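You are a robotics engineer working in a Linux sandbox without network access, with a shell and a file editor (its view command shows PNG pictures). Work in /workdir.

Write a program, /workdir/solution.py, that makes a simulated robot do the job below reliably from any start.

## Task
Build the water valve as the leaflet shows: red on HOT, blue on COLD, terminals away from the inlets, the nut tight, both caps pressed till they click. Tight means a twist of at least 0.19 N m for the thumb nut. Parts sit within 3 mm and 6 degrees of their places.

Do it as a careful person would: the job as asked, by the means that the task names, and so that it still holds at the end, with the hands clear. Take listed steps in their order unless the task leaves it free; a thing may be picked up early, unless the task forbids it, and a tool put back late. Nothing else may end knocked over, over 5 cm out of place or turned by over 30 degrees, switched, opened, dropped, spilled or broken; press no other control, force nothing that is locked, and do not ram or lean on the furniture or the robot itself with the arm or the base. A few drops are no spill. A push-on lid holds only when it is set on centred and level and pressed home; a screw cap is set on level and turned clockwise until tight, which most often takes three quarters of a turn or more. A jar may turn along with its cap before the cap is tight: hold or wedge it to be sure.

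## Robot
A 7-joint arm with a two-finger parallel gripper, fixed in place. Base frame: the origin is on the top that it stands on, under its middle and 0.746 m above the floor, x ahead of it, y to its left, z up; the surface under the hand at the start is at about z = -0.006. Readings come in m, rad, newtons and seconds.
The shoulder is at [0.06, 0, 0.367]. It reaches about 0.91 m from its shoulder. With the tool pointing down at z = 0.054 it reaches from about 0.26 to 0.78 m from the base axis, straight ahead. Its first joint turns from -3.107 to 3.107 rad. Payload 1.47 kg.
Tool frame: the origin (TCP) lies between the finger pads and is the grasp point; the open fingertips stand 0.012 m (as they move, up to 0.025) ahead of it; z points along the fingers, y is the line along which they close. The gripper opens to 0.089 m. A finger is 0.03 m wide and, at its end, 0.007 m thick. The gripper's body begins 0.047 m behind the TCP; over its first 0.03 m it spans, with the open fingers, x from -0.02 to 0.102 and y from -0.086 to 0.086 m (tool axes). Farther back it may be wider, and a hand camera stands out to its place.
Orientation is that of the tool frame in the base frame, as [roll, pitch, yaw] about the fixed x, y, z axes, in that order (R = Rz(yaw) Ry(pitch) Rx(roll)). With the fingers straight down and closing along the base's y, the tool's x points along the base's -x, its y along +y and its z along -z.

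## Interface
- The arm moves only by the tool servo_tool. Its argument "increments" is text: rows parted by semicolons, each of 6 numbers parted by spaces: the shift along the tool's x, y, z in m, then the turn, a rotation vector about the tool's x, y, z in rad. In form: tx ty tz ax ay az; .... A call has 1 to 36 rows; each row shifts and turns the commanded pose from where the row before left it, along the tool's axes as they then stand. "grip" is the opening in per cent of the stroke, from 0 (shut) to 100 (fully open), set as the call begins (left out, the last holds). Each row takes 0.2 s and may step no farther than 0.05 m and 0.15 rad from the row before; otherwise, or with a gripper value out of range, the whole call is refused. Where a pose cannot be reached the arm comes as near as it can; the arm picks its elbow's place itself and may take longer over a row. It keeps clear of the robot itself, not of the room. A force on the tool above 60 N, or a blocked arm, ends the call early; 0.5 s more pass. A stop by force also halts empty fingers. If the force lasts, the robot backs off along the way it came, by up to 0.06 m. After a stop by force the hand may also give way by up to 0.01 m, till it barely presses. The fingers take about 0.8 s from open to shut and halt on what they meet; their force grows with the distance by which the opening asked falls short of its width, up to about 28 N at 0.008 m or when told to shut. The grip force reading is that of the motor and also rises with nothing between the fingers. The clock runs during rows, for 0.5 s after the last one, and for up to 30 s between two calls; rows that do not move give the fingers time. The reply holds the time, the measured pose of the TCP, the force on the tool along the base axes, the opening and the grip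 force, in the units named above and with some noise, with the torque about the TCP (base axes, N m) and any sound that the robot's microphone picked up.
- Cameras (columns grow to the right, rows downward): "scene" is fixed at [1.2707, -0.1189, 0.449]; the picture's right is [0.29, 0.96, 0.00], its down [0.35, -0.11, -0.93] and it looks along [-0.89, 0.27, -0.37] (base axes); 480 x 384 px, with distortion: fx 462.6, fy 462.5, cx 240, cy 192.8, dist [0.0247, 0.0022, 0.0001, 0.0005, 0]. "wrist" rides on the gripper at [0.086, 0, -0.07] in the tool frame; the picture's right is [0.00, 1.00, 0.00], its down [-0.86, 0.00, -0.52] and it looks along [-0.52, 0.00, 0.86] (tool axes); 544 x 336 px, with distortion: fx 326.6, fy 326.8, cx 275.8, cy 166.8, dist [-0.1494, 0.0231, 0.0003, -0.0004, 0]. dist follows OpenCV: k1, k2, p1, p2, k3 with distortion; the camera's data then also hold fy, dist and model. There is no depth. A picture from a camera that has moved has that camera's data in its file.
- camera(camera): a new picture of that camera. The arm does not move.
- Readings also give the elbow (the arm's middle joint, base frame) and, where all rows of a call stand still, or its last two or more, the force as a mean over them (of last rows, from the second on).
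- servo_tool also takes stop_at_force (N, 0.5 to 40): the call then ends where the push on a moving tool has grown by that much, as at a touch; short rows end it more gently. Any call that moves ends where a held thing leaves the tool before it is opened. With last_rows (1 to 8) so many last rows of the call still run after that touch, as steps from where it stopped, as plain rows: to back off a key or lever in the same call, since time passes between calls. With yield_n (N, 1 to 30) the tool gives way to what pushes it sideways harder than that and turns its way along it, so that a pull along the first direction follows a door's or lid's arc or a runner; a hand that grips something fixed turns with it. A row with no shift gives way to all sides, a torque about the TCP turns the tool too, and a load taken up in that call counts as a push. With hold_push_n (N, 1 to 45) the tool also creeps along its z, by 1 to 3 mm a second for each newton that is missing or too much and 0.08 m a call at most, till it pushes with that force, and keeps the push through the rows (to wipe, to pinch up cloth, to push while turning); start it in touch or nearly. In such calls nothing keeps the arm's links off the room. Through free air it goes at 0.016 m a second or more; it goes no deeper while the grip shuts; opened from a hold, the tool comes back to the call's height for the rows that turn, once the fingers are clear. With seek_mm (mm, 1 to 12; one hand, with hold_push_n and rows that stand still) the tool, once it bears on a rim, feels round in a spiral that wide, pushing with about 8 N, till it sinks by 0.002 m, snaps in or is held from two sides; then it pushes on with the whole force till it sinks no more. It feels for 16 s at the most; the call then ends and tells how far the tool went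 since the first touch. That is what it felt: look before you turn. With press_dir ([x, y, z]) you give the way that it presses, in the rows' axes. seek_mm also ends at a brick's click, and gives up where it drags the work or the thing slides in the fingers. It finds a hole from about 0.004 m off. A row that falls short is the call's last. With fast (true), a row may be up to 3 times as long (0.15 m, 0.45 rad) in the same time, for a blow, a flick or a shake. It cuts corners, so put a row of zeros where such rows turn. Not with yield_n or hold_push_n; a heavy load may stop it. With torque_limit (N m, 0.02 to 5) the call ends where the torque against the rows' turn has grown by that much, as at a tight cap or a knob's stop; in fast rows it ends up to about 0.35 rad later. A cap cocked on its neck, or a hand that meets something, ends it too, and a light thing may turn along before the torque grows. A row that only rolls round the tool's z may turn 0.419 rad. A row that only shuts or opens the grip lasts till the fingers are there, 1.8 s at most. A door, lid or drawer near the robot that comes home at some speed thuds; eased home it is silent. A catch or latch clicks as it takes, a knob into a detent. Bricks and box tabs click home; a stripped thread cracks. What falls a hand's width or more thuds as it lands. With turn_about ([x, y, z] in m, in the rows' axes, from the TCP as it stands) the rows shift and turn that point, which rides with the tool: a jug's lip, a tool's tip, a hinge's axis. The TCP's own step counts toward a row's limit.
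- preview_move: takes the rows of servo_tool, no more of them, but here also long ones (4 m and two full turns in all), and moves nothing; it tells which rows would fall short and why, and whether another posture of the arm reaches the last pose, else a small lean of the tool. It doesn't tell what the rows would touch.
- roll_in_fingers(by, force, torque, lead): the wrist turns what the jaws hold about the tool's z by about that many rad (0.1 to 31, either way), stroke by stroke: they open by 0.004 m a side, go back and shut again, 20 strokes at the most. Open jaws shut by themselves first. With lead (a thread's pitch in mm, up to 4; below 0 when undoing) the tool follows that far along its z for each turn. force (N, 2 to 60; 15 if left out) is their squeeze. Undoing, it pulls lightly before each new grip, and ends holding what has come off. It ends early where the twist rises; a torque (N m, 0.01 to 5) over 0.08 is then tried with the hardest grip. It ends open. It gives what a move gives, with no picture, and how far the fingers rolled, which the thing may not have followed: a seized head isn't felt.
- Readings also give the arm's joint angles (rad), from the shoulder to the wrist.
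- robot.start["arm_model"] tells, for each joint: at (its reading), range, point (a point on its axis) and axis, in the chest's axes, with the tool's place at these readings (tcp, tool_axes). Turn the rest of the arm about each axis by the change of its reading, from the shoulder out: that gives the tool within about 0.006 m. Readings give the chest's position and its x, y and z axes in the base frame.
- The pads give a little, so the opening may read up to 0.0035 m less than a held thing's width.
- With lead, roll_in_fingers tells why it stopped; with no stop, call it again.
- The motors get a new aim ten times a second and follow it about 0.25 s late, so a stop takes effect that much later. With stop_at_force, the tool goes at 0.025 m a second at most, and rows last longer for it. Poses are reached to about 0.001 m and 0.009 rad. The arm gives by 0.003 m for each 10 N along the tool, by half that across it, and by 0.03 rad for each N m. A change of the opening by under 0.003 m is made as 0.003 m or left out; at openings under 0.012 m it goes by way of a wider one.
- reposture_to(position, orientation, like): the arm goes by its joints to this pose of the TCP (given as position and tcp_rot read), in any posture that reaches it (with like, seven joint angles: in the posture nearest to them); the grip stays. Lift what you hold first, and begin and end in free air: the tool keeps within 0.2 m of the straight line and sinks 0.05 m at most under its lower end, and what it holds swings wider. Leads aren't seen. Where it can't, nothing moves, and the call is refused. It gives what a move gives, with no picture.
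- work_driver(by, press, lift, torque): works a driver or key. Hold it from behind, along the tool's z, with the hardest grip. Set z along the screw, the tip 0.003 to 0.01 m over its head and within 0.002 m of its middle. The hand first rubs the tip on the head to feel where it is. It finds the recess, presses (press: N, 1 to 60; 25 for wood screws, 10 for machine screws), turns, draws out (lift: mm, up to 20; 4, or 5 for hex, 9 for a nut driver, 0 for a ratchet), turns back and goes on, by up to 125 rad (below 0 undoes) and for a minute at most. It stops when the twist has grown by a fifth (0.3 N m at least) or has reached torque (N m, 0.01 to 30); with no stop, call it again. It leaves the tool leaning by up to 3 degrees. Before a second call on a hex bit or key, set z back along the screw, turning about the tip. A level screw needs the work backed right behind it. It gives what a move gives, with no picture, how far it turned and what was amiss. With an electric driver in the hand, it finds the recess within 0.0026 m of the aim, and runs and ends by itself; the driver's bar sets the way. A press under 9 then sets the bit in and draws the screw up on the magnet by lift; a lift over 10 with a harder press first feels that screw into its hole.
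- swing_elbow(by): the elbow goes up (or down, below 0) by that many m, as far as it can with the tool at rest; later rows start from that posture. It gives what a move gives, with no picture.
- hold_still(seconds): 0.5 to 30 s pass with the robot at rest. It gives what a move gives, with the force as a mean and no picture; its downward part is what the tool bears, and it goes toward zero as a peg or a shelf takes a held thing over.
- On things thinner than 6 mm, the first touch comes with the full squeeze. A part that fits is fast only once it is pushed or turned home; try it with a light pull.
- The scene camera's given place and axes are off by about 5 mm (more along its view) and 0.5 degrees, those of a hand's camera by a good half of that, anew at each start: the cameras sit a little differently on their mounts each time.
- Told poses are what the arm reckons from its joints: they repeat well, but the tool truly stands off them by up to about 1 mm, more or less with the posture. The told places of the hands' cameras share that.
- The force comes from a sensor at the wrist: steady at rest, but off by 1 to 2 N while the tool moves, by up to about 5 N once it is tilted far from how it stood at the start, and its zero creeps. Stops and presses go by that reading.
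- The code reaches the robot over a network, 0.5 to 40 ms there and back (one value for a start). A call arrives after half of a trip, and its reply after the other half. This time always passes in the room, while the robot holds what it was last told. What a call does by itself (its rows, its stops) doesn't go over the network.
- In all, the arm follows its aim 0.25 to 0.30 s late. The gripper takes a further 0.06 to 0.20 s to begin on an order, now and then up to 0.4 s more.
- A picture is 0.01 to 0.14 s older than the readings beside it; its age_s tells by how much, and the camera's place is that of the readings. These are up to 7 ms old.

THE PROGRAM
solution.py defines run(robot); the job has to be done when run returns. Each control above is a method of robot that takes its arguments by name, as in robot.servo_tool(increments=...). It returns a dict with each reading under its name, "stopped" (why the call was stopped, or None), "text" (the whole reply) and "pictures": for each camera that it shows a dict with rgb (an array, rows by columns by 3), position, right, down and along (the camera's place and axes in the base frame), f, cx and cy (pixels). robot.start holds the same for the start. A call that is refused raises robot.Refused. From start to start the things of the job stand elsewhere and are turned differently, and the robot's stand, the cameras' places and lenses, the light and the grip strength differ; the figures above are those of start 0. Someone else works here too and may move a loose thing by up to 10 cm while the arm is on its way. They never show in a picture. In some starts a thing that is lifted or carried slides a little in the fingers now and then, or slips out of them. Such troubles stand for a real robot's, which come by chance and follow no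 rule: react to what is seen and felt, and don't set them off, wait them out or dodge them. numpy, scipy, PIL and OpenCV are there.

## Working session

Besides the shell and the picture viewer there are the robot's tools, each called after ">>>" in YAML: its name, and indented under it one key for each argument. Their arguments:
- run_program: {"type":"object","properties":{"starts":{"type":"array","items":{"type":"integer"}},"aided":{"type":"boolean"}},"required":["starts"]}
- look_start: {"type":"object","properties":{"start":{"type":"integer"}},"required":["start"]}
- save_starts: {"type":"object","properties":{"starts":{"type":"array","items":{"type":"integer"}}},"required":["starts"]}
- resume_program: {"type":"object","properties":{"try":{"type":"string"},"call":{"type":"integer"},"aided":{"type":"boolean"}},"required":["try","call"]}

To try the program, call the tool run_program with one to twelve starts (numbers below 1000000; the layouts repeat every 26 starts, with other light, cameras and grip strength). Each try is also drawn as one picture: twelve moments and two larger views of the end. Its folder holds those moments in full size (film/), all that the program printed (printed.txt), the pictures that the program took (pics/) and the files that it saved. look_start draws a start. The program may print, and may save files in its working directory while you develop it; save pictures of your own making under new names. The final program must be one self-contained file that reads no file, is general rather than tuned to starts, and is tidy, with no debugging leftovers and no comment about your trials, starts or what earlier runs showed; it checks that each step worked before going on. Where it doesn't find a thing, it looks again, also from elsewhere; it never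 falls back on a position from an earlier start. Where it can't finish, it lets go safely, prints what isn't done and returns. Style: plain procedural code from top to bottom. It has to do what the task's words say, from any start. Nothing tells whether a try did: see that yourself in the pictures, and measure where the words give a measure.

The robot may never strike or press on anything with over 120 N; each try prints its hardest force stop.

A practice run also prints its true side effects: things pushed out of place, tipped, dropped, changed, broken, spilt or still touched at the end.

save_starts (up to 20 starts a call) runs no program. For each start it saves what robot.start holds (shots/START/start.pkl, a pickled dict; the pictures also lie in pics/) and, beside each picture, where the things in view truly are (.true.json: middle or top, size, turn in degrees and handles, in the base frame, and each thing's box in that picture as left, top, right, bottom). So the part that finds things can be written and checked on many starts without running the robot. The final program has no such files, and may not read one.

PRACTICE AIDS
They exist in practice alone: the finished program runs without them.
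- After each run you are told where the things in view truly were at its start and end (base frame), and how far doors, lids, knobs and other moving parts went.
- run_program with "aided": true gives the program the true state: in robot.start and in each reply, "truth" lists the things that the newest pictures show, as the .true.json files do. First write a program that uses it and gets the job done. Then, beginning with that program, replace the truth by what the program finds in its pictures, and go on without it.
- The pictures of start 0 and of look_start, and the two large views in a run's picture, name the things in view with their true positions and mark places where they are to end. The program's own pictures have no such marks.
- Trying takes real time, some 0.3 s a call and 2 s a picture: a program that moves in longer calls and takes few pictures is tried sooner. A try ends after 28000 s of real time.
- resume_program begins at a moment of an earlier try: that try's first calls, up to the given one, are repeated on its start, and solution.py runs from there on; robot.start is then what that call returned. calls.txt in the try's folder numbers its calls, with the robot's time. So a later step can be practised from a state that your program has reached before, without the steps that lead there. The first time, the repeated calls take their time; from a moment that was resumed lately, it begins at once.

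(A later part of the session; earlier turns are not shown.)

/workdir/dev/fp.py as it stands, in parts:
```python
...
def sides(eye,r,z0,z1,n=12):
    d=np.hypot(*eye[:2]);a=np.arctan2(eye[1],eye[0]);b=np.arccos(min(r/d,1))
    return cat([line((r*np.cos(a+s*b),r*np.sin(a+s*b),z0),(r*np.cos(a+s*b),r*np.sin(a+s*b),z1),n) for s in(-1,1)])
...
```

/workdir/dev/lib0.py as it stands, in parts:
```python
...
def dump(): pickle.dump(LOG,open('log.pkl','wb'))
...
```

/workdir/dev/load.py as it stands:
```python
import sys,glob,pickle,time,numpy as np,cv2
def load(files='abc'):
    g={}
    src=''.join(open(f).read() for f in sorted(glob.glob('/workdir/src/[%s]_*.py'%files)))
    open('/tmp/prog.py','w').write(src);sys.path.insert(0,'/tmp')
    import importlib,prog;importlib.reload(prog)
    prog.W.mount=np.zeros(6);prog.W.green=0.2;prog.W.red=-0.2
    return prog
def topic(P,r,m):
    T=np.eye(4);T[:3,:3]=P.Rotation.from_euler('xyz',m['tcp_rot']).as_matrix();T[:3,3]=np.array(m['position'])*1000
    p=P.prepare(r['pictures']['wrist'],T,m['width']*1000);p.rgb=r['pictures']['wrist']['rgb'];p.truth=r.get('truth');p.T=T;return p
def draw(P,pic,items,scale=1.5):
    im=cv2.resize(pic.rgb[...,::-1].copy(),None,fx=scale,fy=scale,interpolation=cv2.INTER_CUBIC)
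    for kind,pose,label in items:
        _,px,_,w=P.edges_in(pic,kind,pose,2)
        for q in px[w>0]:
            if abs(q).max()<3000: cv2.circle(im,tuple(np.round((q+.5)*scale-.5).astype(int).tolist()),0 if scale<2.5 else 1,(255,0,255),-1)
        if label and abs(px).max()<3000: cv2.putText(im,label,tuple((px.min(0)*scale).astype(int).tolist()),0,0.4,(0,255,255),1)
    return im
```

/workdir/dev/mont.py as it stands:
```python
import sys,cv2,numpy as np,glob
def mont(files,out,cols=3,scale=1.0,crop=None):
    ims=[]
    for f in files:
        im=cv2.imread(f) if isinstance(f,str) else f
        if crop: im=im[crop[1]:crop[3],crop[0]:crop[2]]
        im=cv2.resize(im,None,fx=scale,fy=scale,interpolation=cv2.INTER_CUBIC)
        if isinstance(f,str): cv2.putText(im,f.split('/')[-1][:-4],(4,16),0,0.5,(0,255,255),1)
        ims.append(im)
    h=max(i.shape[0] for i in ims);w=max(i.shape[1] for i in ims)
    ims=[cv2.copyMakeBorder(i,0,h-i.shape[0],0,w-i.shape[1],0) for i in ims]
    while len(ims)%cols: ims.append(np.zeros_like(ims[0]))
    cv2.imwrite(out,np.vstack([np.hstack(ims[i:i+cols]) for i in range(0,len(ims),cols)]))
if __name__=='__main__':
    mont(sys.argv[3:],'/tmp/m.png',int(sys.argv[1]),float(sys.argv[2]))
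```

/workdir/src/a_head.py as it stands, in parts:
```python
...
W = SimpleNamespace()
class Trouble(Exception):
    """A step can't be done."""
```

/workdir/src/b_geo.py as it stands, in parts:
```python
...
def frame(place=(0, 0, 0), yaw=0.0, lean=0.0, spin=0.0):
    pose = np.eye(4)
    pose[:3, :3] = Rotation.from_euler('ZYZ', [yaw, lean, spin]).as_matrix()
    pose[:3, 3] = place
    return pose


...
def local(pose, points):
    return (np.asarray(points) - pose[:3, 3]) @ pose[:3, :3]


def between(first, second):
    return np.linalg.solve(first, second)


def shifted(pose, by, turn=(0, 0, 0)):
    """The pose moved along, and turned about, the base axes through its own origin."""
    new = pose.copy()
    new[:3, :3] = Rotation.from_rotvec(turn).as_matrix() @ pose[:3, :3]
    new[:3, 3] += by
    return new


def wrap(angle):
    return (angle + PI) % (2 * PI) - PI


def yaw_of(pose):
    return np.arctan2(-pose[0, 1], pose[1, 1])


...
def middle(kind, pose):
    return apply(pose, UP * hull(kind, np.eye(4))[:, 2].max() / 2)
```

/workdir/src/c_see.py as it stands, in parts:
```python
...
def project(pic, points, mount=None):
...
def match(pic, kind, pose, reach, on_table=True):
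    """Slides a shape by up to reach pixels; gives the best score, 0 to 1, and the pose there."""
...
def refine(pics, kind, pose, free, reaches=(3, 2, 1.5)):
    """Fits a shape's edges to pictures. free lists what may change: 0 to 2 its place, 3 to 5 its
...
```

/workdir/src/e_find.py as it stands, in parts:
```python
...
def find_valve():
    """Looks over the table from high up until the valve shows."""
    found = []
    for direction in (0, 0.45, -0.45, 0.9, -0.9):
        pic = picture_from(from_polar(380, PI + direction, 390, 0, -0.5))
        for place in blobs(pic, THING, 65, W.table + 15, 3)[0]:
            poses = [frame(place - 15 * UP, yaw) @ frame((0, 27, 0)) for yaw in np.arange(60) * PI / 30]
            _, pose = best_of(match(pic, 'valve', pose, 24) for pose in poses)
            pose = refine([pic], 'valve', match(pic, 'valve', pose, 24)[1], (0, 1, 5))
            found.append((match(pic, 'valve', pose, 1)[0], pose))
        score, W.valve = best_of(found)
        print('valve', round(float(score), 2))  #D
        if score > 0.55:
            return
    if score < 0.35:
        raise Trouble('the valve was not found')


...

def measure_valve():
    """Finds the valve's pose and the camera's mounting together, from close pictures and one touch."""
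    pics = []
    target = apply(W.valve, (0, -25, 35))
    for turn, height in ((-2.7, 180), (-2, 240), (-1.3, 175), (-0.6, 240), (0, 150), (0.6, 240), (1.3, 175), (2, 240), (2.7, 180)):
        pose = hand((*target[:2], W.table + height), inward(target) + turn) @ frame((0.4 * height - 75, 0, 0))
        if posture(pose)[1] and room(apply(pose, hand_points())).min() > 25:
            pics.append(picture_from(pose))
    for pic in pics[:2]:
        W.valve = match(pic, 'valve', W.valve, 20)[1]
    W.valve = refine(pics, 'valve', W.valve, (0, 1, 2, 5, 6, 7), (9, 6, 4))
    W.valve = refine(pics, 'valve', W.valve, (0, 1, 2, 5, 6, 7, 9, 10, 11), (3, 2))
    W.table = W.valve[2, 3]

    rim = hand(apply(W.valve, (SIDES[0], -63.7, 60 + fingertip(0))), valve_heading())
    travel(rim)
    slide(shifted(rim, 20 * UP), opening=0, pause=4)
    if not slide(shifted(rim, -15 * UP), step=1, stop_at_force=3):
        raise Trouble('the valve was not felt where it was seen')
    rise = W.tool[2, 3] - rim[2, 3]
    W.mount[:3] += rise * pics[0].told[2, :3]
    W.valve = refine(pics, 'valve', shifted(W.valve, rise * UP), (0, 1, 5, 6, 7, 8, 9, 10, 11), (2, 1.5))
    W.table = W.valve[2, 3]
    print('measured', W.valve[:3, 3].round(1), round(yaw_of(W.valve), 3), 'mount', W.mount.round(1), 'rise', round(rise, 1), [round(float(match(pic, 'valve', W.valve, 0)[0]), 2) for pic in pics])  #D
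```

>>> run_program:
  starts: [115,116,117,118,119,120,121,124,125,126,127]
  aided: true

```text
start 115: the program ran to its end; ended at 72 s after 61 calls; force stops 0; side effects: none; picture: runs/013_start115/film.png
truly, at the start (base frame, m): valve diaphragm middle [0.453, 0.361, 0.003], turned -19.0 degrees; valve plunger middle [0.45, 0.087, 0.01], turned 170.0 degrees; guide tube middle [0.307, 0.145, 0.022], turned 85.0 degrees; red solenoid middle [0.773, 0.197, 0.007], turned 48.0 degrees; inlet screen middle [0.107, 0.368, 0.006], turned 46.0 degrees; valve diaphragm middle [0.371, 0.021, 0.003], turned -67.0 degrees; valve plunger middle [0.443, 0.15, 0.01], turned -59.0 degrees; guide tube middle [0.21, 0.119, 0.022], turned 31.0 degrees; blue solenoid middle [0.295, 0.238, 0.007], turned 18.0 degrees; inlet screen middle [0.283, 0.379, 0.006], turned 173.0 degrees; yoke plate middle [0.531, 0.4, 0.008], turned 0.0 degrees; red dust cap middle [0.727, 0.328, 0.007], turned 97.0 degrees; blue dust cap middle [0.559, 0.322, 0.007], turned -107.0 degrees; thumb nut middle [0.673, 0.321, 0.003], turned 165.0 degrees; plunger holder middle [0.25, 0.326, 0.001], turned 0.0 degrees; leaflet middle [0.402, 0.552, 0.127], turned 5.0 degrees
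truly, at the end (base frame, m): valve diaphragm middle [0.453, 0.361, 0.003], turned -19.0 degrees; valve plunger middle [0.45, 0.087, 0.01], turned 170.0 degrees; guide tube middle [0.307, 0.145, 0.022], turned 85.0 degrees; red solenoid middle [0.773, 0.197, 0.007], turned 48.0 degrees; inlet screen middle [0.107, 0.368, 0.006], turned 46.0 degrees; valve diaphragm middle [0.371, 0.021, 0.003], turned -67.0 degrees; valve plunger middle [0.443, 0.15, 0.01], turned -59.0 degrees; guide tube middle [0.21, 0.119, 0.022], turned 31.0 degrees; blue solenoid middle [0.295, 0.238, 0.007], turned 18.0 degrees; inlet screen middle [0.283, 0.379, 0.006], turned 173.0 degrees; yoke plate middle [0.531, 0.4, 0.008], turned 0.0 degrees; red dust cap middle [0.727, 0.328, 0.007], turned 97.0 degrees; blue dust cap middle [0.559, 0.322, 0.007], turned -107.0 degrees; thumb nut middle [0.673, 0.321, 0.003], turned 165.0 degrees; plunger holder middle [0.25, 0.326, 0.001], turned 0.0 degrees; plate rest middle [0.531, 0.4, 0.0], turned 0.0 degrees
real 74 cpu 7

start 116: the program ran to its end; ended at 80 s after 64 calls; force stops 0; side effects: none; picture: runs/013_start116/film.png
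truly, at the start (base frame, m): valve diaphragm middle [0.134, 0.456, 0.006], turned -156.0 degrees; valve plunger middle [0.378, 0.411, 0.014], turned 15.0 degrees; guide tube middle [0.38, 0.157, 0.025], turned 157.0 degrees; red solenoid middle [0.431, 0.388, 0.011], turned -64.0 degrees; inlet screen middle [0.208, 0.137, 0.009], turned 43.0 degrees; valve diaphragm middle [0.132, 0.281, 0.006], turned -84.0 degrees; valve plunger middle [0.322, 0.209, 0.014], turned -158.0 degrees; guide tube middle [0.452, 0.155, 0.025], turned 95.0 degrees; blue solenoid middle [0.316, 0.089, 0.011], turned -109.0 degrees; inlet screen middle [0.095, 0.39, 0.009], turned -120.0 degrees; yoke plate middle [0.561, 0.298, 0.011], turned 6.0 degrees; red dust cap middle [0.729, 0.454, 0.011], turned 137.0 degrees; blue dust cap middle [0.779, 0.363, 0.011], turned -39.0 degrees; thumb nut middle [0.69, 0.271, 0.006], turned -110.0 degrees; plate rest middle [0.561, 0.298, 0.004], turned 6.0 degrees; plunger holder middle [0.225, 0.358, 0.014], turned 4.0 degrees
truly, at the end (base frame, m): valve diaphragm middle [0.134, 0.456, 0.006], turned -156.0 degrees; valve plunger middle [0.378, 0.411, 0.014], turned 15.0 degrees; guide tube middle [0.38, 0.157, 0.025], turned 157.0 degrees; red solenoid middle [0.431, 0.388, 0.011], turned -64.0 degrees; inlet screen middle [0.208, 0.137, 0.009], turned 43.0 degrees; valve diaphragm middle [0.132, 0.281, 0.006], turned -84.0 degrees; valve plunger middle [0.322, 0.209, 0.014], turned -158.0 degrees; guide tube middle [0.452, 0.155, 0.025], turned 95.0 degrees; blue solenoid middle [0.316, 0.089, 0.011], turned -109.0 degrees; inlet screen middle [0.095, 0.39, 0.009], turned -120.0 degrees; yoke plate middle [0.561, 0.298, 0.011], turned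 6.0 degrees; red dust cap middle [0.729, 0.454, 0.011], turned 137.0 degrees; blue dust cap middle [0.779, 0.363, 0.011], turned -39.0 degrees; thumb nut middle [0.69, 0.271, 0.006], turned -110.0 degrees; plate rest middle [0.561, 0.298, 0.004], turned 6.0 degrees; plunger holder middle [0.225, 0.358, 0.014], turned 4.0 degrees
real 80 cpu 10

start 117: the program ran to its end; ended at 74 s after 61 calls; force stops 0; side effects: none; picture: runs/013_start117/film.png
truly, at the start (base frame, m): valve diaphragm middle [0.416, -0.163, 0.004], turned -177.0 degrees; valve plunger middle [0.257, -0.245, 0.011], turned -108.0 degrees; guide tube middle [0.47, -0.277, 0.023], turned -93.0 degrees; red solenoid middle [0.75, -0.299, 0.008], turned 91.0 degrees; inlet screen middle [0.316, -0.172, 0.006], turned -8.0 degrees; valve diaphragm middle [0.355, -0.135, 0.004], turned -154.0 degrees; valve plunger middle [0.392, -0.042, 0.011], turned 102.0 degrees; guide tube middle [0.297, 0.168, 0.023], turned 106.0 degrees; blue solenoid middle [0.608, -0.417, 0.008], turned 159.0 degrees; inlet screen middle [0.461, 0.012, 0.006], turned 171.0 degrees; yoke plate middle [0.695, -0.219, 0.009], turned -72.0 degrees; red dust cap middle [0.409, -0.252, 0.008], turned 139.0 degrees; blue dust cap middle [0.665, -0.337, 0.008], turned 149.0 degrees; thumb nut middle [0.434, -0.375, 0.004], turned 101.0 degrees
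truly, at the end (base frame, m): valve diaphragm middle [0.416, -0.163, 0.004], turned -177.0 degrees; valve plunger middle [0.257, -0.245, 0.011], turned -108.0 degrees; guide tube middle [0.47, -0.277, 0.023], turned -93.0 degrees; red solenoid middle [0.75, -0.299, 0.008], turned 91.0 degrees; inlet screen middle [0.316, -0.172, 0.006], turned -8.0 degrees; valve diaphragm middle [0.355, -0.135, 0.004], turned -154.0 degrees; valve plunger middle [0.392, -0.042, 0.011], turned 102.0 degrees; guide tube middle [0.297, 0.168, 0.023], turned 106.0 degrees; blue solenoid middle [0.608, -0.417, 0.008], turned 159.0 degrees; inlet screen middle [0.461, 0.012, 0.006], turned 171.0 degrees; yoke plate middle [0.695, -0.219, 0.009], turned -72.0 degrees; red dust cap middle [0.409, -0.252, 0.008], turned 139.0 degrees; blue dust cap middle [0.665, -0.337, 0.008], turned 149.0 degrees; thumb nut middle [0.434, -0.375, 0.004], turned 101.0 degrees; plunger holder middle [0.393, 0.056, 0.002], turned -40.0 degrees; leaflet middle [0.639, 0.069, 0.128], turned -40.0 degrees
real 78 cpu 8

start 118: the program ran to its end; ended at 69 s after 61 calls; force stops 0; side effects: none; picture: runs/013_start118/film.png
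truly, at the start (base frame, m): valve diaphragm middle [0.582, 0.362, 0.001], turned 40.0 degrees; valve plunger middle [0.402, 0.107, 0.008], turned 31.0 degrees; guide tube middle [0.392, 0.193, 0.02], turned -72.0 degrees; red solenoid middle [0.51, 0.1, 0.005], turned 5.0 degrees; inlet screen middle [0.238, 0.393, 0.003], turned 30.0 degrees; valve diaphragm middle [0.289, 0.17, 0.001], turned 141.0 degrees; valve plunger middle [0.366, 0.046, 0.008], turned -174.0 degrees; guide tube middle [0.509, 0.356, 0.02], turned 74.0 degrees; blue solenoid middle [0.571, 0.038, 0.005], turned 126.0 degrees; inlet screen middle [0.433, 0.301, 0.003], turned 174.0 degrees; yoke plate middle [0.779, 0.295, 0.006], turned -7.0 degrees; red dust cap middle [0.864, 0.122, 0.005], turned 10.0 degrees; blue dust cap middle [0.64, 0.148, 0.005], turned 101.0 degrees; thumb nut middle [0.821, 0.178, 0.001], turned 166.0 degrees; plunger holder middle [0.362, 0.323, -0.001], turned -1.0 degrees
truly, at the end (base frame, m): valve diaphragm middle [0.582, 0.362, 0.001], turned 40.0 degrees; valve plunger middle [0.402, 0.107, 0.008], turned 31.0 degrees; guide tube middle [0.392, 0.193, 0.02], turned -72.0 degrees; red solenoid middle [0.51, 0.1, 0.005], turned 5.0 degrees; inlet screen middle [0.238, 0.393, 0.003], turned 30.0 degrees; valve diaphragm middle [0.289, 0.17, 0.001], turned 141.0 degrees; valve plunger middle [0.366, 0.046, 0.008], turned -174.0 degrees; guide tube middle [0.509, 0.356, 0.02], turned 74.0 degrees; blue solenoid middle [0.571, 0.038, 0.005], turned 126.0 degrees; inlet screen middle [0.433, 0.301, 0.003], turned 174.0 degrees; yoke plate middle [0.779, 0.295, 0.006], turned -7.0 degrees; red dust cap middle [0.864, 0.122, 0.005], turned 10.0 degrees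; blue dust cap middle [0.64, 0.148, 0.005], turned 101.0 degrees; thumb nut middle [0.821, 0.178, 0.001], turned 166.0 degrees; plunger holder middle [0.362, 0.323, -0.001], turned -1.0 degrees; plate rest middle [0.779, 0.295, -0.002], turned -7.0 degrees
real 71 cpu 7

start 119: the program ran to its end; ended at 73 s after 61 calls; force stops 0; side effects: none; picture: runs/013_start119/film.png
truly, at the start (base frame, m): valve diaphragm middle [0.111, 0.431, -0.001], turned -68.0 degrees; valve plunger middle [0.357, 0.112, 0.006], turned 146.0 degrees; guide tube middle [0.245, 0.152, 0.018], turned 77.0 degrees; red solenoid middle [0.624, 0.226, 0.003], turned 32.0 degrees; inlet screen middle [0.403, -0.026, 0.002], turned -6.0 degrees; valve diaphragm middle [0.293, 0.222, -0.001], turned -106.0 degrees; guide tube middle [0.347, 0.32, 0.018], turned 144.0 degrees; blue solenoid middle [0.543, 0.078, 0.003], turned 111.0 degrees; inlet screen middle [0.346, 0.064, 0.002], turned 58.0 degrees; yoke plate middle [0.601, 0.312, 0.004], turned -24.0 degrees; red dust cap middle [0.811, 0.283, 0.003], turned 26.0 degrees; blue dust cap middle [0.734, 0.242, 0.003], turned -98.0 degrees; thumb nut middle [0.608, -0.021, -0.001], turned -116.0 degrees
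truly, at the end (base frame, m): valve diaphragm middle [0.111, 0.431, -0.001], turned -68.0 degrees; valve plunger middle [0.357, 0.112, 0.006], turned 146.0 degrees; guide tube middle [0.245, 0.152, 0.018], turned 77.0 degrees; red solenoid middle [0.624, 0.226, 0.003], turned 32.0 degrees; inlet screen middle [0.403, -0.026, 0.002], turned -6.0 degrees; valve diaphragm middle [0.293, 0.222, -0.001], turned -106.0 degrees; guide tube middle [0.347, 0.32, 0.018], turned 144.0 degrees; blue solenoid middle [0.543, 0.078, 0.003], turned 111.0 degrees; inlet screen middle [0.346, 0.064, 0.002], turned 58.0 degrees; yoke plate middle [0.601, 0.312, 0.004], turned -24.0 degrees; red dust cap middle [0.811, 0.283, 0.003], turned 26.0 degrees; blue dust cap middle [0.734, 0.242, 0.003], turned -98.0 degrees; thumb nut middle [0.608, -0.021, -0.001], turned -116.0 degrees; plunger holder middle [0.239, 0.296, -0.003], turned 0.0 degrees; plate rest middle [0.601, 0.312, -0.004], turned -24.0 degrees; leaflet middle [0.536, 0.469, 0.123], turned 3.0 degrees
real 69 cpu 8

start 120: the program ran to its end; ended at 78 s after 64 calls; force stops 0; side effects: none; picture: runs/013_start120/film.png
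truly, at the start (base frame, m): valve diaphragm middle [0.21, 0.41, 0.003], turned -6.0 degrees; valve plunger middle [0.166, 0.398, 0.01], turned -112.0 degrees; guide tube middle [0.316, 0.092, 0.022], turned 44.0 degrees; red solenoid middle [0.592, 0.235, 0.007], turned 10.0 degrees; inlet screen middle [0.305, -0.004, 0.005], turned -73.0 degrees; valve diaphragm middle [0.339, 0.163, 0.003], turned -67.0 degrees; valve plunger middle [0.374, 0.197, 0.01], turned 45.0 degrees; guide tube middle [0.246, 0.039, 0.022], turned -174.0 degrees; blue solenoid middle [0.47, 0.148, 0.007], turned 119.0 degrees; inlet screen middle [0.355, 0.371, 0.005], turned 34.0 degrees; yoke plate middle [0.507, 0.418, 0.008], turned 26.0 degrees; red dust cap middle [0.489, 0.294, 0.007], turned 94.0 degrees; blue dust cap middle [0.623, 0.081, 0.007], turned -17.0 degrees; thumb nut middle [0.596, 0.372, 0.003], turned -127.0 degrees; leaflet middle [0.269, 0.562, 0.127], turned 4.0 degrees; plunger holder middle [0.15, 0.33, 0.001], turned 2.0 degrees
truly, at the end (base frame, m): valve diaphragm middle [0.21, 0.41, 0.003], turned -6.0 degrees; valve plunger middle [0.166, 0.398, 0.01], turned -112.0 degrees; guide tube middle [0.316, 0.092, 0.022], turned 44.0 degrees; red solenoid middle [0.592, 0.235, 0.007], turned 10.0 degrees; inlet screen middle [0.305, -0.004, 0.005], turned -73.0 degrees; valve diaphragm middle [0.339, 0.163, 0.003], turned -67.0 degrees; valve plunger middle [0.374, 0.197, 0.01], turned 45.0 degrees; guide tube middle [0.246, 0.039, 0.022], turned -174.0 degrees; blue solenoid middle [0.47, 0.148, 0.007], turned 119.0 degrees; inlet screen middle [0.355, 0.371, 0.005], turned 34.0 degrees; yoke plate middle [0.507, 0.418, 0.008], turned 26.0 degrees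; red dust cap middle [0.489, 0.294, 0.007], turned 94.0 degrees; blue dust cap middle [0.623, 0.081, 0.007], turned -17.0 degrees; thumb nut middle [0.596, 0.372, 0.003], turned -127.0 degrees; plunger holder middle [0.15, 0.33, 0.001], turned 2.0 degrees; plate rest middle [0.507, 0.418, 0.0], turned 26.0 degrees
real 79 cpu 10

start 121: the program ran to its end; ended at 75 s after 61 calls; force stops 0; side effects: none; picture: runs/013_start121/film.png
truly, at the start (base frame, m): valve diaphragm middle [0.55, 0.006, 0.007], turned 107.0 degrees; valve plunger middle [0.433, 0.009, 0.014], turned 134.0 degrees; guide tube middle [0.408, -0.27, 0.026], turned -110.0 degrees; red solenoid middle [0.519, -0.241, 0.011], turned -143.0 degrees; inlet screen middle [0.606, -0.107, 0.01], turned 73.0 degrees; valve diaphragm middle [0.654, 0.104, 0.007], turned -37.0 degrees; valve plunger middle [0.614, -0.159, 0.014], turned 153.0 degrees; guide tube middle [0.533, 0.106, 0.026], turned -79.0 degrees; blue solenoid middle [0.176, -0.066, 0.011], turned 37.0 degrees; inlet screen middle [0.863, -0.171, 0.01], turned 173.0 degrees; yoke plate middle [0.275, -0.202, 0.012], turned -155.0 degrees; red dust cap middle [0.371, -0.117, 0.011], turned -122.0 degrees; blue dust cap middle [0.425, 0.061, 0.011], turned 136.0 degrees; thumb nut middle [0.326, 0.082, 0.007], turned -146.0 degrees; leaflet middle [0.407, -0.417, 0.131], turned 173.0 degrees; plate rest middle [0.275, -0.202, 0.004], turned -155.0 degrees
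truly, at the end (base frame, m): valve diaphragm middle [0.55, 0.006, 0.007], turned 107.0 degrees; valve plunger middle [0.433, 0.009, 0.014], turned 134.0 degrees; guide tube middle [0.408, -0.27, 0.026], turned -110.0 degrees; red solenoid middle [0.519, -0.241, 0.011], turned -143.0 degrees; inlet screen middle [0.606, -0.107, 0.01], turned 73.0 degrees; valve diaphragm middle [0.654, 0.104, 0.007], turned -37.0 degrees; valve plunger middle [0.614, -0.159, 0.014], turned 153.0 degrees; guide tube middle [0.533, 0.106, 0.026], turned -79.0 degrees; blue solenoid middle [0.176, -0.066, 0.011], turned 37.0 degrees; inlet screen middle [0.863, -0.171, 0.01], turned 173.0 degrees; yoke plate middle [0.275, -0.202, 0.012], turned -155.0 degrees; red dust cap middle [0.371, -0.117, 0.011], turned -122.0 degrees; blue dust cap middle [0.425, 0.061, 0.011], turned 136.0 degrees; thumb nut middle [0.326, 0.082, 0.007], turned -146.0 degrees; plunger holder middle [0.656, -0.22, 0.014], turned 174.0 degrees; plate rest middle [0.275, -0.202, 0.004], turned -155.0 degrees
real 78 cpu 8

start 124: the program ran to its end; ended at 98 s after 73 calls; force stops 0; side effects: none; picture: runs/013_start124/film.png
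truly, at the start (base frame, m): valve diaphragm middle [0.275, 0.079, -0.001], turned 79.0 degrees; valve plunger middle [0.359, 0.017, 0.006], turned -120.0 degrees; guide tube middle [0.507, 0.237, 0.018], turned 92.0 degrees; red solenoid middle [0.538, 0.15, 0.003], turned 103.0 degrees; inlet screen middle [0.152, 0.112, 0.002], turned -31.0 degrees; valve diaphragm middle [0.342, 0.301, -0.001], turned -160.0 degrees; guide tube middle [0.224, 0.16, 0.018], turned 20.0 degrees; blue solenoid middle [0.508, 0.012, 0.003], turned -137.0 degrees; inlet screen middle [0.35, 0.057, 0.002], turned -128.0 degrees; yoke plate middle [0.61, 0.249, 0.004], turned 7.0 degrees; red dust cap middle [0.738, 0.177, 0.003], turned 50.0 degrees; blue dust cap middle [0.408, 0.069, 0.003], turned -41.0 degrees; thumb nut middle [0.663, 0.017, -0.001], turned 86.0 degrees; plate rest middle [0.61, 0.249, -0.004], turned 7.0 degrees; leaflet middle [0.544, 0.418, 0.123], turned -7.0 degrees; plunger holder middle [0.232, 0.247, 0.006], turned -5.0 degrees
truly, at the end (base frame, m): valve diaphragm middle [0.275, 0.079, -0.001], turned 79.0 degrees; valve plunger middle [0.359, 0.017, 0.006], turned -120.0 degrees; guide tube middle [0.507, 0.237, 0.018], turned 92.0 degrees; red solenoid middle [0.538, 0.15, 0.003], turned 103.0 degrees; inlet screen middle [0.152, 0.112, 0.002], turned -31.0 degrees; valve diaphragm middle [0.342, 0.301, -0.001], turned -160.0 degrees; valve plunger middle [0.16, 0.293, 0.006], turned 83.0 degrees; guide tube middle [0.224, 0.16, 0.018], turned 20.0 degrees; blue solenoid middle [0.508, 0.012, 0.003], turned -137.0 degrees; inlet screen middle [0.35, 0.057, 0.002], turned -128.0 degrees; yoke plate middle [0.61, 0.249, 0.004], turned 7.0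 degrees; red dust cap middle [0.738, 0.177, 0.003], turned 50.0 degrees; blue dust cap middle [0.408, 0.069, 0.003], turned -41.0 degrees; thumb nut middle [0.663, 0.017, -0.001], turned 86.0 degrees; plunger holder middle [0.232, 0.247, 0.006], turned -5.0 degrees; plate rest middle [0.61, 0.249, -0.004], turned 7.0 degrees
real 98 cpu 17

start 125: the program ran to its end; ended at 74 s after 61 calls; force stops 0; side effects: none; picture: runs/013_start125/film.png
truly, at the start (base frame, m): valve diaphragm middle [0.305, 0.372, 0.004], turned 30.0 degrees; valve plunger middle [0.616, 0.272, 0.011], turned -164.0 degrees; guide tube middle [0.527, 0.076, 0.023], turned 132.0 degrees; red solenoid middle [0.681, -0.06, 0.008], turned 150.0 degrees; inlet screen middle [0.399, 0.235, 0.006], turned 25.0 degrees; valve diaphragm middle [0.325, 0.085, 0.004], turned 179.0 degrees; valve plunger middle [0.504, 0.129, 0.011], turned -177.0 degrees; guide tube middle [0.405, 0.084, 0.023], turned -110.0 degrees; blue solenoid middle [0.512, 0.323, 0.008], turned -62.0 degrees; inlet screen middle [0.358, 0.129, 0.006], turned 126.0 degrees; yoke plate middle [0.762, 0.17, 0.009], turned 20.0 degrees; red dust cap middle [0.818, 0.276, 0.008], turned 161.0 degrees; blue dust cap middle [0.867, 0.045, 0.008], turned -170.0 degrees; thumb nut middle [0.544, -0.033, 0.004], turned 109.0 degrees
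truly, at the end (base frame, m): valve diaphragm middle [0.305, 0.372, 0.004], turned 30.0 degrees; valve plunger middle [0.616, 0.272, 0.011], turned -164.0 degrees; guide tube middle [0.527, 0.076, 0.023], turned 132.0 degrees; red solenoid middle [0.681, -0.06, 0.008], turned 150.0 degrees; inlet screen middle [0.399, 0.235, 0.006], turned 25.0 degrees; valve diaphragm middle [0.325, 0.085, 0.004], turned 179.0 degrees; valve plunger middle [0.504, 0.129, 0.011], turned -177.0 degrees; guide tube middle [0.405, 0.084, 0.023], turned -110.0 degrees; blue solenoid middle [0.512, 0.323, 0.008], turned -62.0 degrees; inlet screen middle [0.358, 0.129, 0.006], turned 126.0 degrees; yoke plate middle [0.762, 0.17, 0.009], turned 20.0 degrees; red dust cap middle [0.818, 0.276, 0.008], turned 161.0 degrees; blue dust cap middle [0.867, 0.045, 0.008], turned -170.0 degrees; thumb nut middle [0.544, -0.033, 0.004], turned 109.0 degrees; plunger holder middle [0.339, 0.293, 0.011], turned -5.0 degrees; plate rest middle [0.762, 0.17, 0.001], turned 20.0 degrees
real 78 cpu 8

start 126: the program ran to its end; ended at 71 s after 61 calls; force stops 0; side effects: none; picture: runs/013_start126/film.png
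truly, at the start (base frame, m): valve diaphragm middle [0.363, 0.404, 0.002], turned 178.0 degrees; valve plunger middle [0.168, 0.318, 0.01], turned -129.0 degrees; guide tube middle [0.155, 0.442, 0.021], turned 38.0 degrees; red solenoid middle [0.656, 0.198, 0.007], turned 68.0 degrees; inlet screen middle [0.141, 0.374, 0.005], turned -84.0 degrees; valve diaphragm middle [0.481, 0.387, 0.002], turned 178.0 degrees; valve plunger middle [0.592, 0.264, 0.01], turned -150.0 degrees; guide tube middle [0.288, 0.245, 0.021], turned 90.0 degrees; blue solenoid middle [0.557, 0.072, 0.007], turned 5.0 degrees; inlet screen middle [0.422, 0.402, 0.005], turned -19.0 degrees; yoke plate middle [0.622, 0.348, 0.007], turned -24.0 degrees; red dust cap middle [0.735, 0.421, 0.007], turned 133.0 degrees; blue dust cap middle [0.788, 0.145, 0.007], turned -173.0 degrees; thumb nut middle [0.514, 0.164, 0.002], turned -56.0 degrees
truly, at the end (base frame, m): valve diaphragm middle [0.363, 0.404, 0.002], turned 178.0 degrees; valve plunger middle [0.168, 0.318, 0.01], turned -129.0 degrees; guide tube middle [0.155, 0.442, 0.021], turned 38.0 degrees; red solenoid middle [0.656, 0.198, 0.007], turned 68.0 degrees; inlet screen middle [0.141, 0.374, 0.005], turned -84.0 degrees; valve diaphragm middle [0.481, 0.387, 0.002], turned 178.0 degrees; valve plunger middle [0.592, 0.264, 0.01], turned -150.0 degrees; guide tube middle [0.288, 0.245, 0.021], turned 90.0 degrees; blue solenoid middle [0.557, 0.072, 0.007], turned 5.0 degrees; inlet screen middle [0.422, 0.402, 0.005], turned -19.0 degrees; yoke plate middle [0.622, 0.348, 0.007], turned -24.0 degrees; red dust cap middle [0.735, 0.421, 0.007], turned 133.0 degrees; blue dust cap middle [0.788, 0.145, 0.007], turned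 -173.0 degrees; thumb nut middle [0.514, 0.164, 0.002], turned -56.0 degrees; plunger holder middle [0.247, 0.341, 0.001], turned 3.0 degrees; plate rest middle [0.622, 0.348, 0.0], turned -24.0 degrees
real 74 cpu 7

start 127: the program ran to its end; ended at 70 s after 61 calls; force stops 0; side effects: none; picture: runs/013_start127/film.png
truly, at the start (base frame, m): valve diaphragm middle [0.429, 0.17, 0.003], turned -132.0 degrees; valve plunger middle [0.603, 0.179, 0.011], turned 101.0 degrees; guide tube middle [0.29, 0.274, 0.022], turned 32.0 degrees; red solenoid middle [0.568, 0.395, 0.008], turned 96.0 degrees; inlet screen middle [0.23, 0.229, 0.006], turned 45.0 degrees; valve diaphragm middle [0.361, 0.249, 0.003], turned -100.0 degrees; valve plunger middle [0.237, 0.421, 0.011], turned -70.0 degrees; guide tube middle [0.425, 0.113, 0.022], turned 126.0 degrees; blue solenoid middle [0.647, 0.137, 0.008], turned -18.0 degrees; inlet screen middle [0.306, 0.194, 0.006], turned -174.0 degrees; yoke plate middle [0.741, 0.372, 0.008], turned 12.0 degrees; red dust cap middle [0.607, 0.022, 0.008], turned 130.0 degrees; blue dust cap middle [0.655, 0.248, 0.008], turned -78.0 degrees; thumb nut middle [0.487, 0.068, 0.003], turned -151.0 degrees; plunger holder middle [0.332, 0.329, 0.002], turned 1.0 degrees
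truly, at the end (base frame, m): valve diaphragm middle [0.429, 0.17, 0.003], turned -132.0 degrees; valve plunger middle [0.603, 0.179, 0.011], turned 101.0 degrees; guide tube middle [0.29, 0.274, 0.022], turned 32.0 degrees; red solenoid middle [0.568, 0.395, 0.008], turned 96.0 degrees; inlet screen middle [0.23, 0.229, 0.006], turned 45.0 degrees; valve diaphragm middle [0.361, 0.249, 0.003], turned -100.0 degrees; valve plunger middle [0.237, 0.421, 0.011], turned -70.0 degrees; guide tube middle [0.425, 0.113, 0.022], turned 126.0 degrees; blue solenoid middle [0.647, 0.137, 0.008], turned -18.0 degrees; inlet screen middle [0.306, 0.194, 0.006], turned -174.0 degrees; yoke plate middle [0.741, 0.372, 0.008], turned 12.0 degrees; red dust cap middle [0.607, 0.022, 0.008], turned 130.0 degrees; blue dust cap middle [0.655, 0.248, 0.008], turned -78.0 degrees; thumb nut middle [0.487, 0.068, 0.003], turned -151.0 degrees; plunger holder middle [0.332, 0.329, 0.002], turned 1.0 degrees; plate rest middle [0.741, 0.372, 0.001], turned 12.0 degrees
real 74 cpu 7
```

```bash
cd /workdir/runs; for d in 012* 013*; do echo $d $(cut -d' ' -f2- $d/dev.txt | sed 's/valve //; s/\] \+/] /g; s/ \[0\.[0-9]*,.*//' | tr '\n' ' '); done
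```

```text
012_start104 0.52 0.52 0.52 0.52 0.52 leaflet 0.84 [ 25. 180.] 0.18 measured [472.8 205.4 -5.8] 0.001 mount [-0.3 0.8 -4.4 -1.6 -0.3 4.1] rise 5.1
012_start105 0.74 leaflet 0.81 [ 20. 185.] 0.2 measured [486.7 163.2 -7.2] -0.048 mount [ 2.5 -1.2 3.1 0.2 5.9 -2.4] rise -3.6
012_start106 0.52 0.52 0.52 0.52 0.52 leaflet 0.85 [-115. 140.] -0.1 measured [512.1 251.6 -9.3] 0.065 mount [-1.3 -0. -1.6 -1.8 3.3 -2.5] rise 1.9
012_start107 0.76 leaflet 0.87 [-80. 170.] 0.2 measured [450.5 37.3 -8.2] -2.448 mount [-1.3 1.2 3.4 -3.3 2.6 -0.5] rise -4.0
012_start108 0.69 leaflet 0.82 [-10. 165.] 0.1 measured [490.9 147.5 -7. ] 0.082 mount [-1.9 0.8 1.5 1.2 5.7 -2.1] rise -1.8
012_start109 0.69 leaflet 0.75 [-40. 155.] 0.05 measured [ 545.1 -143.3 -1.3] -3.012 mount [ 0.7 2.7 2.8 -9.3 2.7 -12.6] rise -0.7
012_start110 0.57 leaflet 0.91 [-60. 155.] -0.05 measured [ 427.4 -117.3 -3.5] -0.883 mount [-0.6 -2.1 1.4 -2.6 1.4 2.5] rise -1.6
012_start111 0.67 leaflet 0.88 [-75. 165.] 0.13 measured [483.6 186.7 -5.5] -0.036 mount [-0.4 2.7 -1.5 -1.6 0.7 10.1] rise 1.8
012_start112 0.58 leaflet 0.87 [-20. 180.] -0.22 measured [456.6 210.7 -5.9] -2.334 mount [ -0.7 -2.6 2.4 -6.2 14. -14. ] rise -2.8
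012_start113 0.55 leaflet 0.85 [-30. 190.] -0.12 measured [451.3 -17.2 -0.2] -0.711 mount [ 0.1 1.2 -2. 1.9 -6.5 6.9] rise 2.4
012_start114 0.52 0.61 leaflet 0.94 [-15. 140.] 0.0 measured [425.2 311. -6.7] 0.043 mount [ 0.3 1.6 -2.5 0.6 -3.6 16.9] rise 3.1
013_start115 0.63 leaflet 0.91 [-25. 180.] 0.08 measured [435.4 279.4 -5.8] 0.008 mount [-0.1 1.9 -0.3 -2.8 4.7 -1.1] rise 0.4
013_start116 0.53 0.57 leaflet 0.82 [ 25. 170.] 0.23 measured [413.2 323.2 -2. ] 0.071 mount [ 1.6 0.4 4.4 0.5 3.5 -2.4] rise -5.1
013_start117 0.6 leaflet 0.96 [ -5. 120.] 0.0 measured [504.5 -98.9 -5.1] -0.691 mount [ 0.7 -0.1 -1.7 -3.8 2.9 -5.9] rise 2.0
013_start118 0.56 leaflet 0.76 [ 20. 165.] 0.13 measured [545.6 272.5 -8. ] -0.021 mount [ 0.1 0.1 -8.8 -4.8 -0.7 9.5] rise 10.3
013_start119 0.55 leaflet 0.88 [115. 130.] 0.08 measured [424.4 246. -9.5] -0.013 mount [1.3 0.3 1.2 3.3 3.8 8.2] rise -1.4
013_start120 0.17 0.6 leaflet 0.9 [-55. 180.] 0.03 measured [337.1 288.8 -5.8] 0.033 mount [ 2.3 2.1 -1.5 -0.2 -1.4 7.1] rise 1.7
013_start121 0.68 leaflet 0.75 [ 35. 180.] -0.02 measured [ 477.5 -152.5 -1.7] 3.041 mount [-3.5 -0.6 3.9 -2.9 7.7 -5.1] rise -4.5
013_start124 0.46 0.46 0.46 0.46 0.46 leaflet 0.89 [105. 155.] -0.02 measured [412.1 175.2 -10.1] -0.118 mount [-0.5 -0. 3.6 5.2 -1.2 21.4] rise -4.1
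013_start125 0.74 leaflet 0.78 [ 70. 150.] 0.0 measured [517.8 227.7 -4.9] -0.089 mount [ 1.5 0.7 1.6 3.7 2.9 -4.4] rise -1.8
013_start126 0.58 leaflet 0.88 [ 0. 165.] -0.02 measured [437.5 306.5 -6.4] 0.022 mount [ 3.1 0.5 -2.4 0.6 -14.1 25.1] rise 2.6
013_start127 0.61 leaflet 0.79 [-25. 185.] -0.15 measured [517.2 284. -5.4] 0.018 mount [-1.3 2.2 -1. 3. 11. -3.8] rise 1.2
```

```bash
cd /workdir/dev; cat >> load.py <<'E'
def loadrun(P,name,upto=10**9,only=None):
    d=glob.glob('/workdir/runs/'+name)[0];L,st=pickle.load(open(d+'/log.pkl','rb'))
    files=sorted(glob.glob(d+'/pics/*_wrist.png'),key=lambda f:int(f.split('/')[-1].split('_')[0]))
    files=files[len(files)-sum(1 for l in L if l[1]=='camera'):];pics=[];m=None;i=0;truth=[]
    vars(P.W).update(st)
    for n,name,k,q,stk,s in L:
        if n>upto: break
        for t in q.get('truth') or []:
            if not any(t['name']==o['name'] and np.linalg.norm(np.subtract(t['centre'],o['centre']))<0.005 for o in truth): truth.append(t)
        if name=='camera':
            if only is None or only(n,stk):
                shot=dict(q['shot'],rgb=cv2.imread(files[i])[...,::-1]);p=topic(P,{'pictures':{'wrist':shot},'truth':q.get('truth')},m);p.n=n;p.stk=stk;p.state=s;pics.append(p)
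            i+=1
        elif 'position' in q: m=q
    P.W.pics=pics
    return pics,truth
NAMES={'valve diaphragm':'diaphragm','valve plunger':'plunger','red dust cap':'red cap','blue dust cap':'blue cap'}
def tpos(t):
    c=np.array(t['centre'][:2])*1000;a=np.radians(t['yaw'])
    return c+7.5*np.array([np.sin(a),-np.cos(a)]) if 'sol' in t['name'] else c
np.set_printoptions(suppress=True,linewidth=220,precision=2)
E
cat > t.py <<'E'
from load import *
from mont import mont
P=load('abcde');W=P.W;ims=[]
for r in ('012_start112','013_start124','013_start126','012_start109'):
    pics,tr=loadrun(P,r);pics=[p for p in pics if 'measure' in p.stk[-1]]
    print(r,W.mount,np.array([P.match(p,'valve',W.valve,0)[0] for p in pics]))
    W.valve=P.refine(pics,'valve',W.valve,(0,1,5,6,7,8,9,10,11),(4,3,2,2,1.5,1.5))
    print(r,W.mount,np.array([P.match(p,'valve',W.valve,0)[0] for p in pics]))
    print(np.array([P.refine([p],'valve',W.valve,(0,1),(2,1.5))[:2,3]-W.valve[:2,3] for p in pics]).T)
    ims.append(draw(P,pics[4],[('valve',W.valve,'')],2.5)[:640,250:1130])
mont(ims,'/tmp/m.png',2)
E
python3 t.py
```

```text
012_start112 [ -0.73  -2.64   2.43  -6.19  14.03 -13.99] [0.56 0.64 0.69 0.65 0.53 0.63 0.61 0.68 0.59]
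012_start112 [ -0.73  -2.64   2.42  -6.19  14.02 -13.98] [0.56 0.64 0.69 0.64 0.53 0.63 0.61 0.68 0.6 ]
[[ 0.2  -0.27  0.08 -0.3   0.08 -0.11  0.12 -0.2  -0.02]
 [ 0.02  0.32 -0.21  0.16  0.03  0.21 -0.21  0.53 -0.11]]
013_start124 [-0.48 -0.03  3.55  5.15 -1.23 21.44] [0.19 0.48 0.26 0.21 0.12 0.08 0.15 0.1  0.12]
013_start124 [-0.58  0.92  2.71  7.14 -0.72 26.42] [0.19 0.51 0.28 0.21 0.11 0.06 0.15 0.09 0.12]
[[ 0.08  0.16  0.06 -0.06 -0.64  0.21  0.1   0.5  -0.15]
 [-0.16 -0.09 -0.12  0.31  0.21  0.02  0.04 -0.14 -0.19]]
013_start126 [  3.05   0.51  -2.39   0.57 -14.08  25.08] [0.33 0.64 0.34 0.31 0.15 0.12 0.14 0.25 0.13]
013_start126 [  4.5    0.5   -2.79   0.04 -21.44  36.87] [0.37 0.65 0.34 0.32 0.15 0.12 0.14 0.25 0.18]
[[-0.47  0.01 -0.02  0.63  0.08  0.14  0.15 -0.28 -0.36]
 [-0.3   0.38 -0.01 -0.78 -0.05  0.2   0.6  -0.1  -0.09]]
012_start109 [  0.66   2.67   2.76  -9.26   2.67 -12.6 ] [0.53 0.63 0.71 0.68 0.44 0.59 0.44 0.63 0.46]
012_start109 [ 2.19  4.9   5.14 -2.46 -6.03  1.13] [0.63 0.69 0.77 0.72 0.61 0.65 0.52 0.7  0.57]
[[-0.06  0.01  0.04  0.01  0.07 -0.33  0.06  0.02 -0.06]
 [-0.03 -0.08  0.07 -0.01  0.03 -0.06 -0.14  0.02  0.11]]
```

View /tmp/m.png

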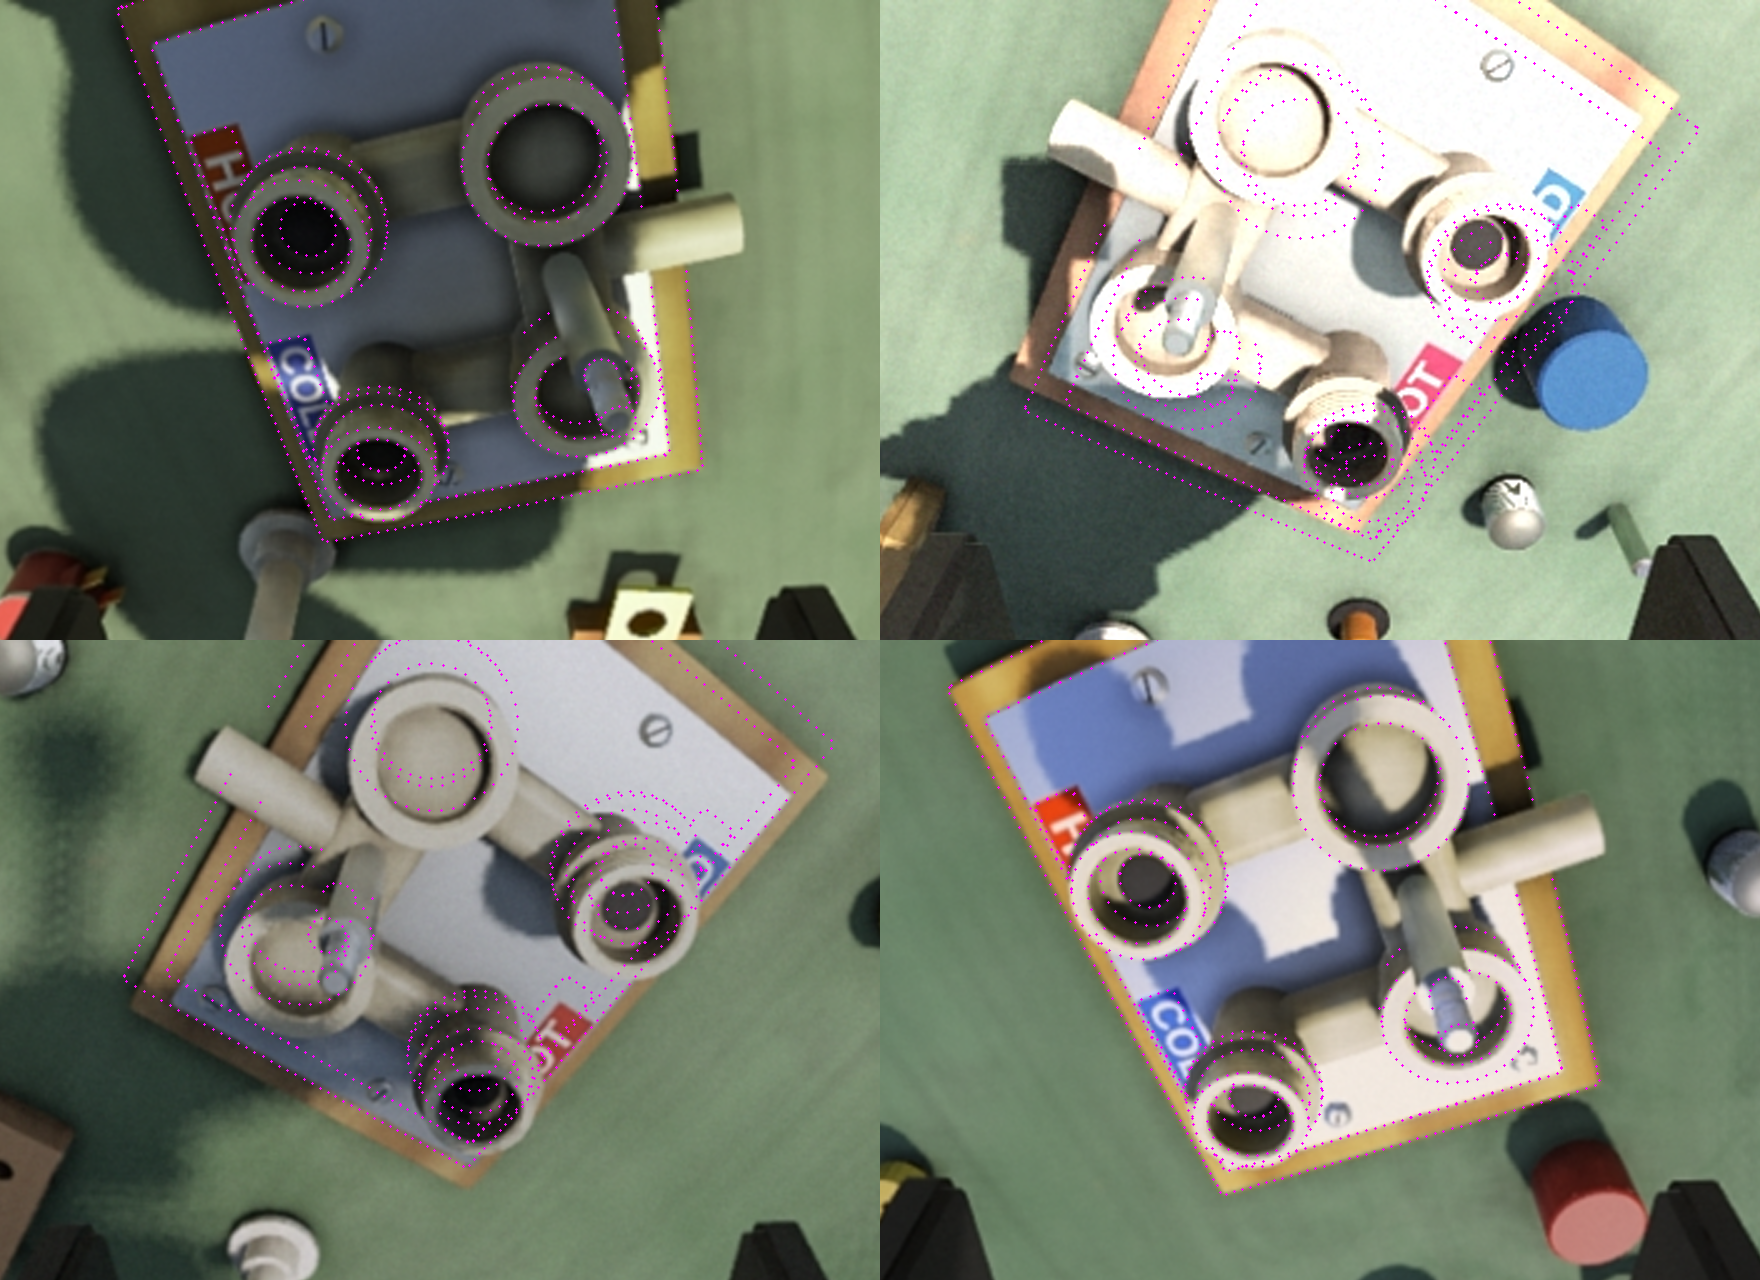

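```bash
cd /workdir/src; python3 - <<'E'
s=open('e_find.py').read()
a=s.index("    for pic in pics[:2]:");b=s.index("    W.table = W.valve[2, 3]\n\n    rim")
s=s[:a]+"    fit_valve(pics)\n"+s[b:]
s=s.replace("def measure_valve():",'''def fit_valve(pics):
    """Fits the valve's pose and the camera's mounting to pictures taken from several sides."""
    for _ in range(2):
        centre = middle('valve', W.valve)
        poses = [refine([pic], 'valve', match(pic, 'valve', W.valve, 30)[1], (0, 1, 2, 5), (5, 3)) for pic in pics]
        pixels = [project(pic, middle('valve', pose)) for pic, pose in zip(pics, poses)]

        def misfit(values):
            mount = W.mount + np.append(values[3:], np.zeros(4))
            return np.ravel([project(pic, centre + values[:3], mount) for pic in pics]) - np.ravel(pixels)

        change = least_squares(misfit, np.zeros(5), loss='soft_l1').x
        W.valve = frame(W.valve[:3, 3] + change[:3], yaw_of(W.valve) + np.median([yaw_of(between(W.valve, pose)) for pose in poses]))
        W.mount[:2] += change[3:]
    W.valve = refine(pics, 'valve', W.valve, (0, 1, 2, 5, 6, 7, 9, 10, 11), (4, 3, 2))
    if np.median([match(pic, 'valve', W.valve, 0)[0] for pic in pics]) < 0.4:
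        raise Trouble('the valve could not be measured')


def measure_valve():''')
s=s.replace("if score > 0.55:","if score > 0.45:")
open('e_find.py','w').write(s)
E
cd ../dev; cat > t.py <<'E'
from load import *
from multiprocessing import Pool
P=load('abcde');W=P.W;cv2.setNumThreads(1)
def f(d):
    r=d.split('/')[-1]
    allp,tr=loadrun(P,r,only=lambda n,s:'measure' in s[-1]);pics=allp
    z=W.valve[2,3];W.valve=pics[0].state['valve'];W.mount=np.zeros(6)
    P.fit_valve(pics);rise=z-W.valve[2,3]
    W.mount[:3] += rise * pics[0].told[2, :3]
    W.valve = P.refine(pics, 'valve', P.shifted(W.valve, rise * P.UP), (0, 1, 5, 6, 7, 8, 9, 10, 11), (2, 1.5))
    pickle.dump((W.valve,W.mount),open(d+'/cal.pkl','wb'))
    e=np.array([P.refine([p],'valve',W.valve,(0,1,2),(2,1.5))[:3,3]-W.valve[:3,3] for p in pics])
    lf=[t for t in tr if t['name']=='leaflet'][0]
    return r,W.mount,'%.2f'%min(P.match(p,'valve',W.valve,0)[0] for p in pics),e.std(0),'dz %.1f'%(z-1000*np.median([t['foot_top_z'][0] for t in tr])),P.local(W.leaflet,np.array(lf['centre'])*1000)[:2].round(),'%.2f'%P.wrap(np.radians(lf['yaw'])-P.yaw_of(W.leaflet))
with Pool(2) as p:
    for o in p.map(f,sorted(glob.glob('/workdir/runs/01[123]_*'))): print(*o)
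E
OMP_NUM_THREADS=1 python3 t.py
```

```text
multiprocessing.pool.RemoteTraceback: 
"""
Traceback (most recent call last):
  File "/workdir/dev/t.py", line 8, in f
    P.fit_valve(pics);rise=z-W.valve[2,3]
    ~~~~~~~~~~~^^^^^^
  File "/tmp/prog.py", line 610, in fit_valve
    raise Trouble('the valve could not be measured')
prog.Trouble: the valve could not be measured
"""

The above exception was the direct cause of the following exception:

Traceback (most recent call last):
  File "/workdir/dev/t.py", line 16, in <module>
    for o in p.map(f,sorted(glob.glob('/workdir/runs/01[123]_*'))): print(*o)
             ~~~~~^^^^^^^^^^^^^^^^^^^^^^^^^^^^^^^^^^^^^^^^^^^^^^^^
prog.Trouble: the valve could not be measured
```

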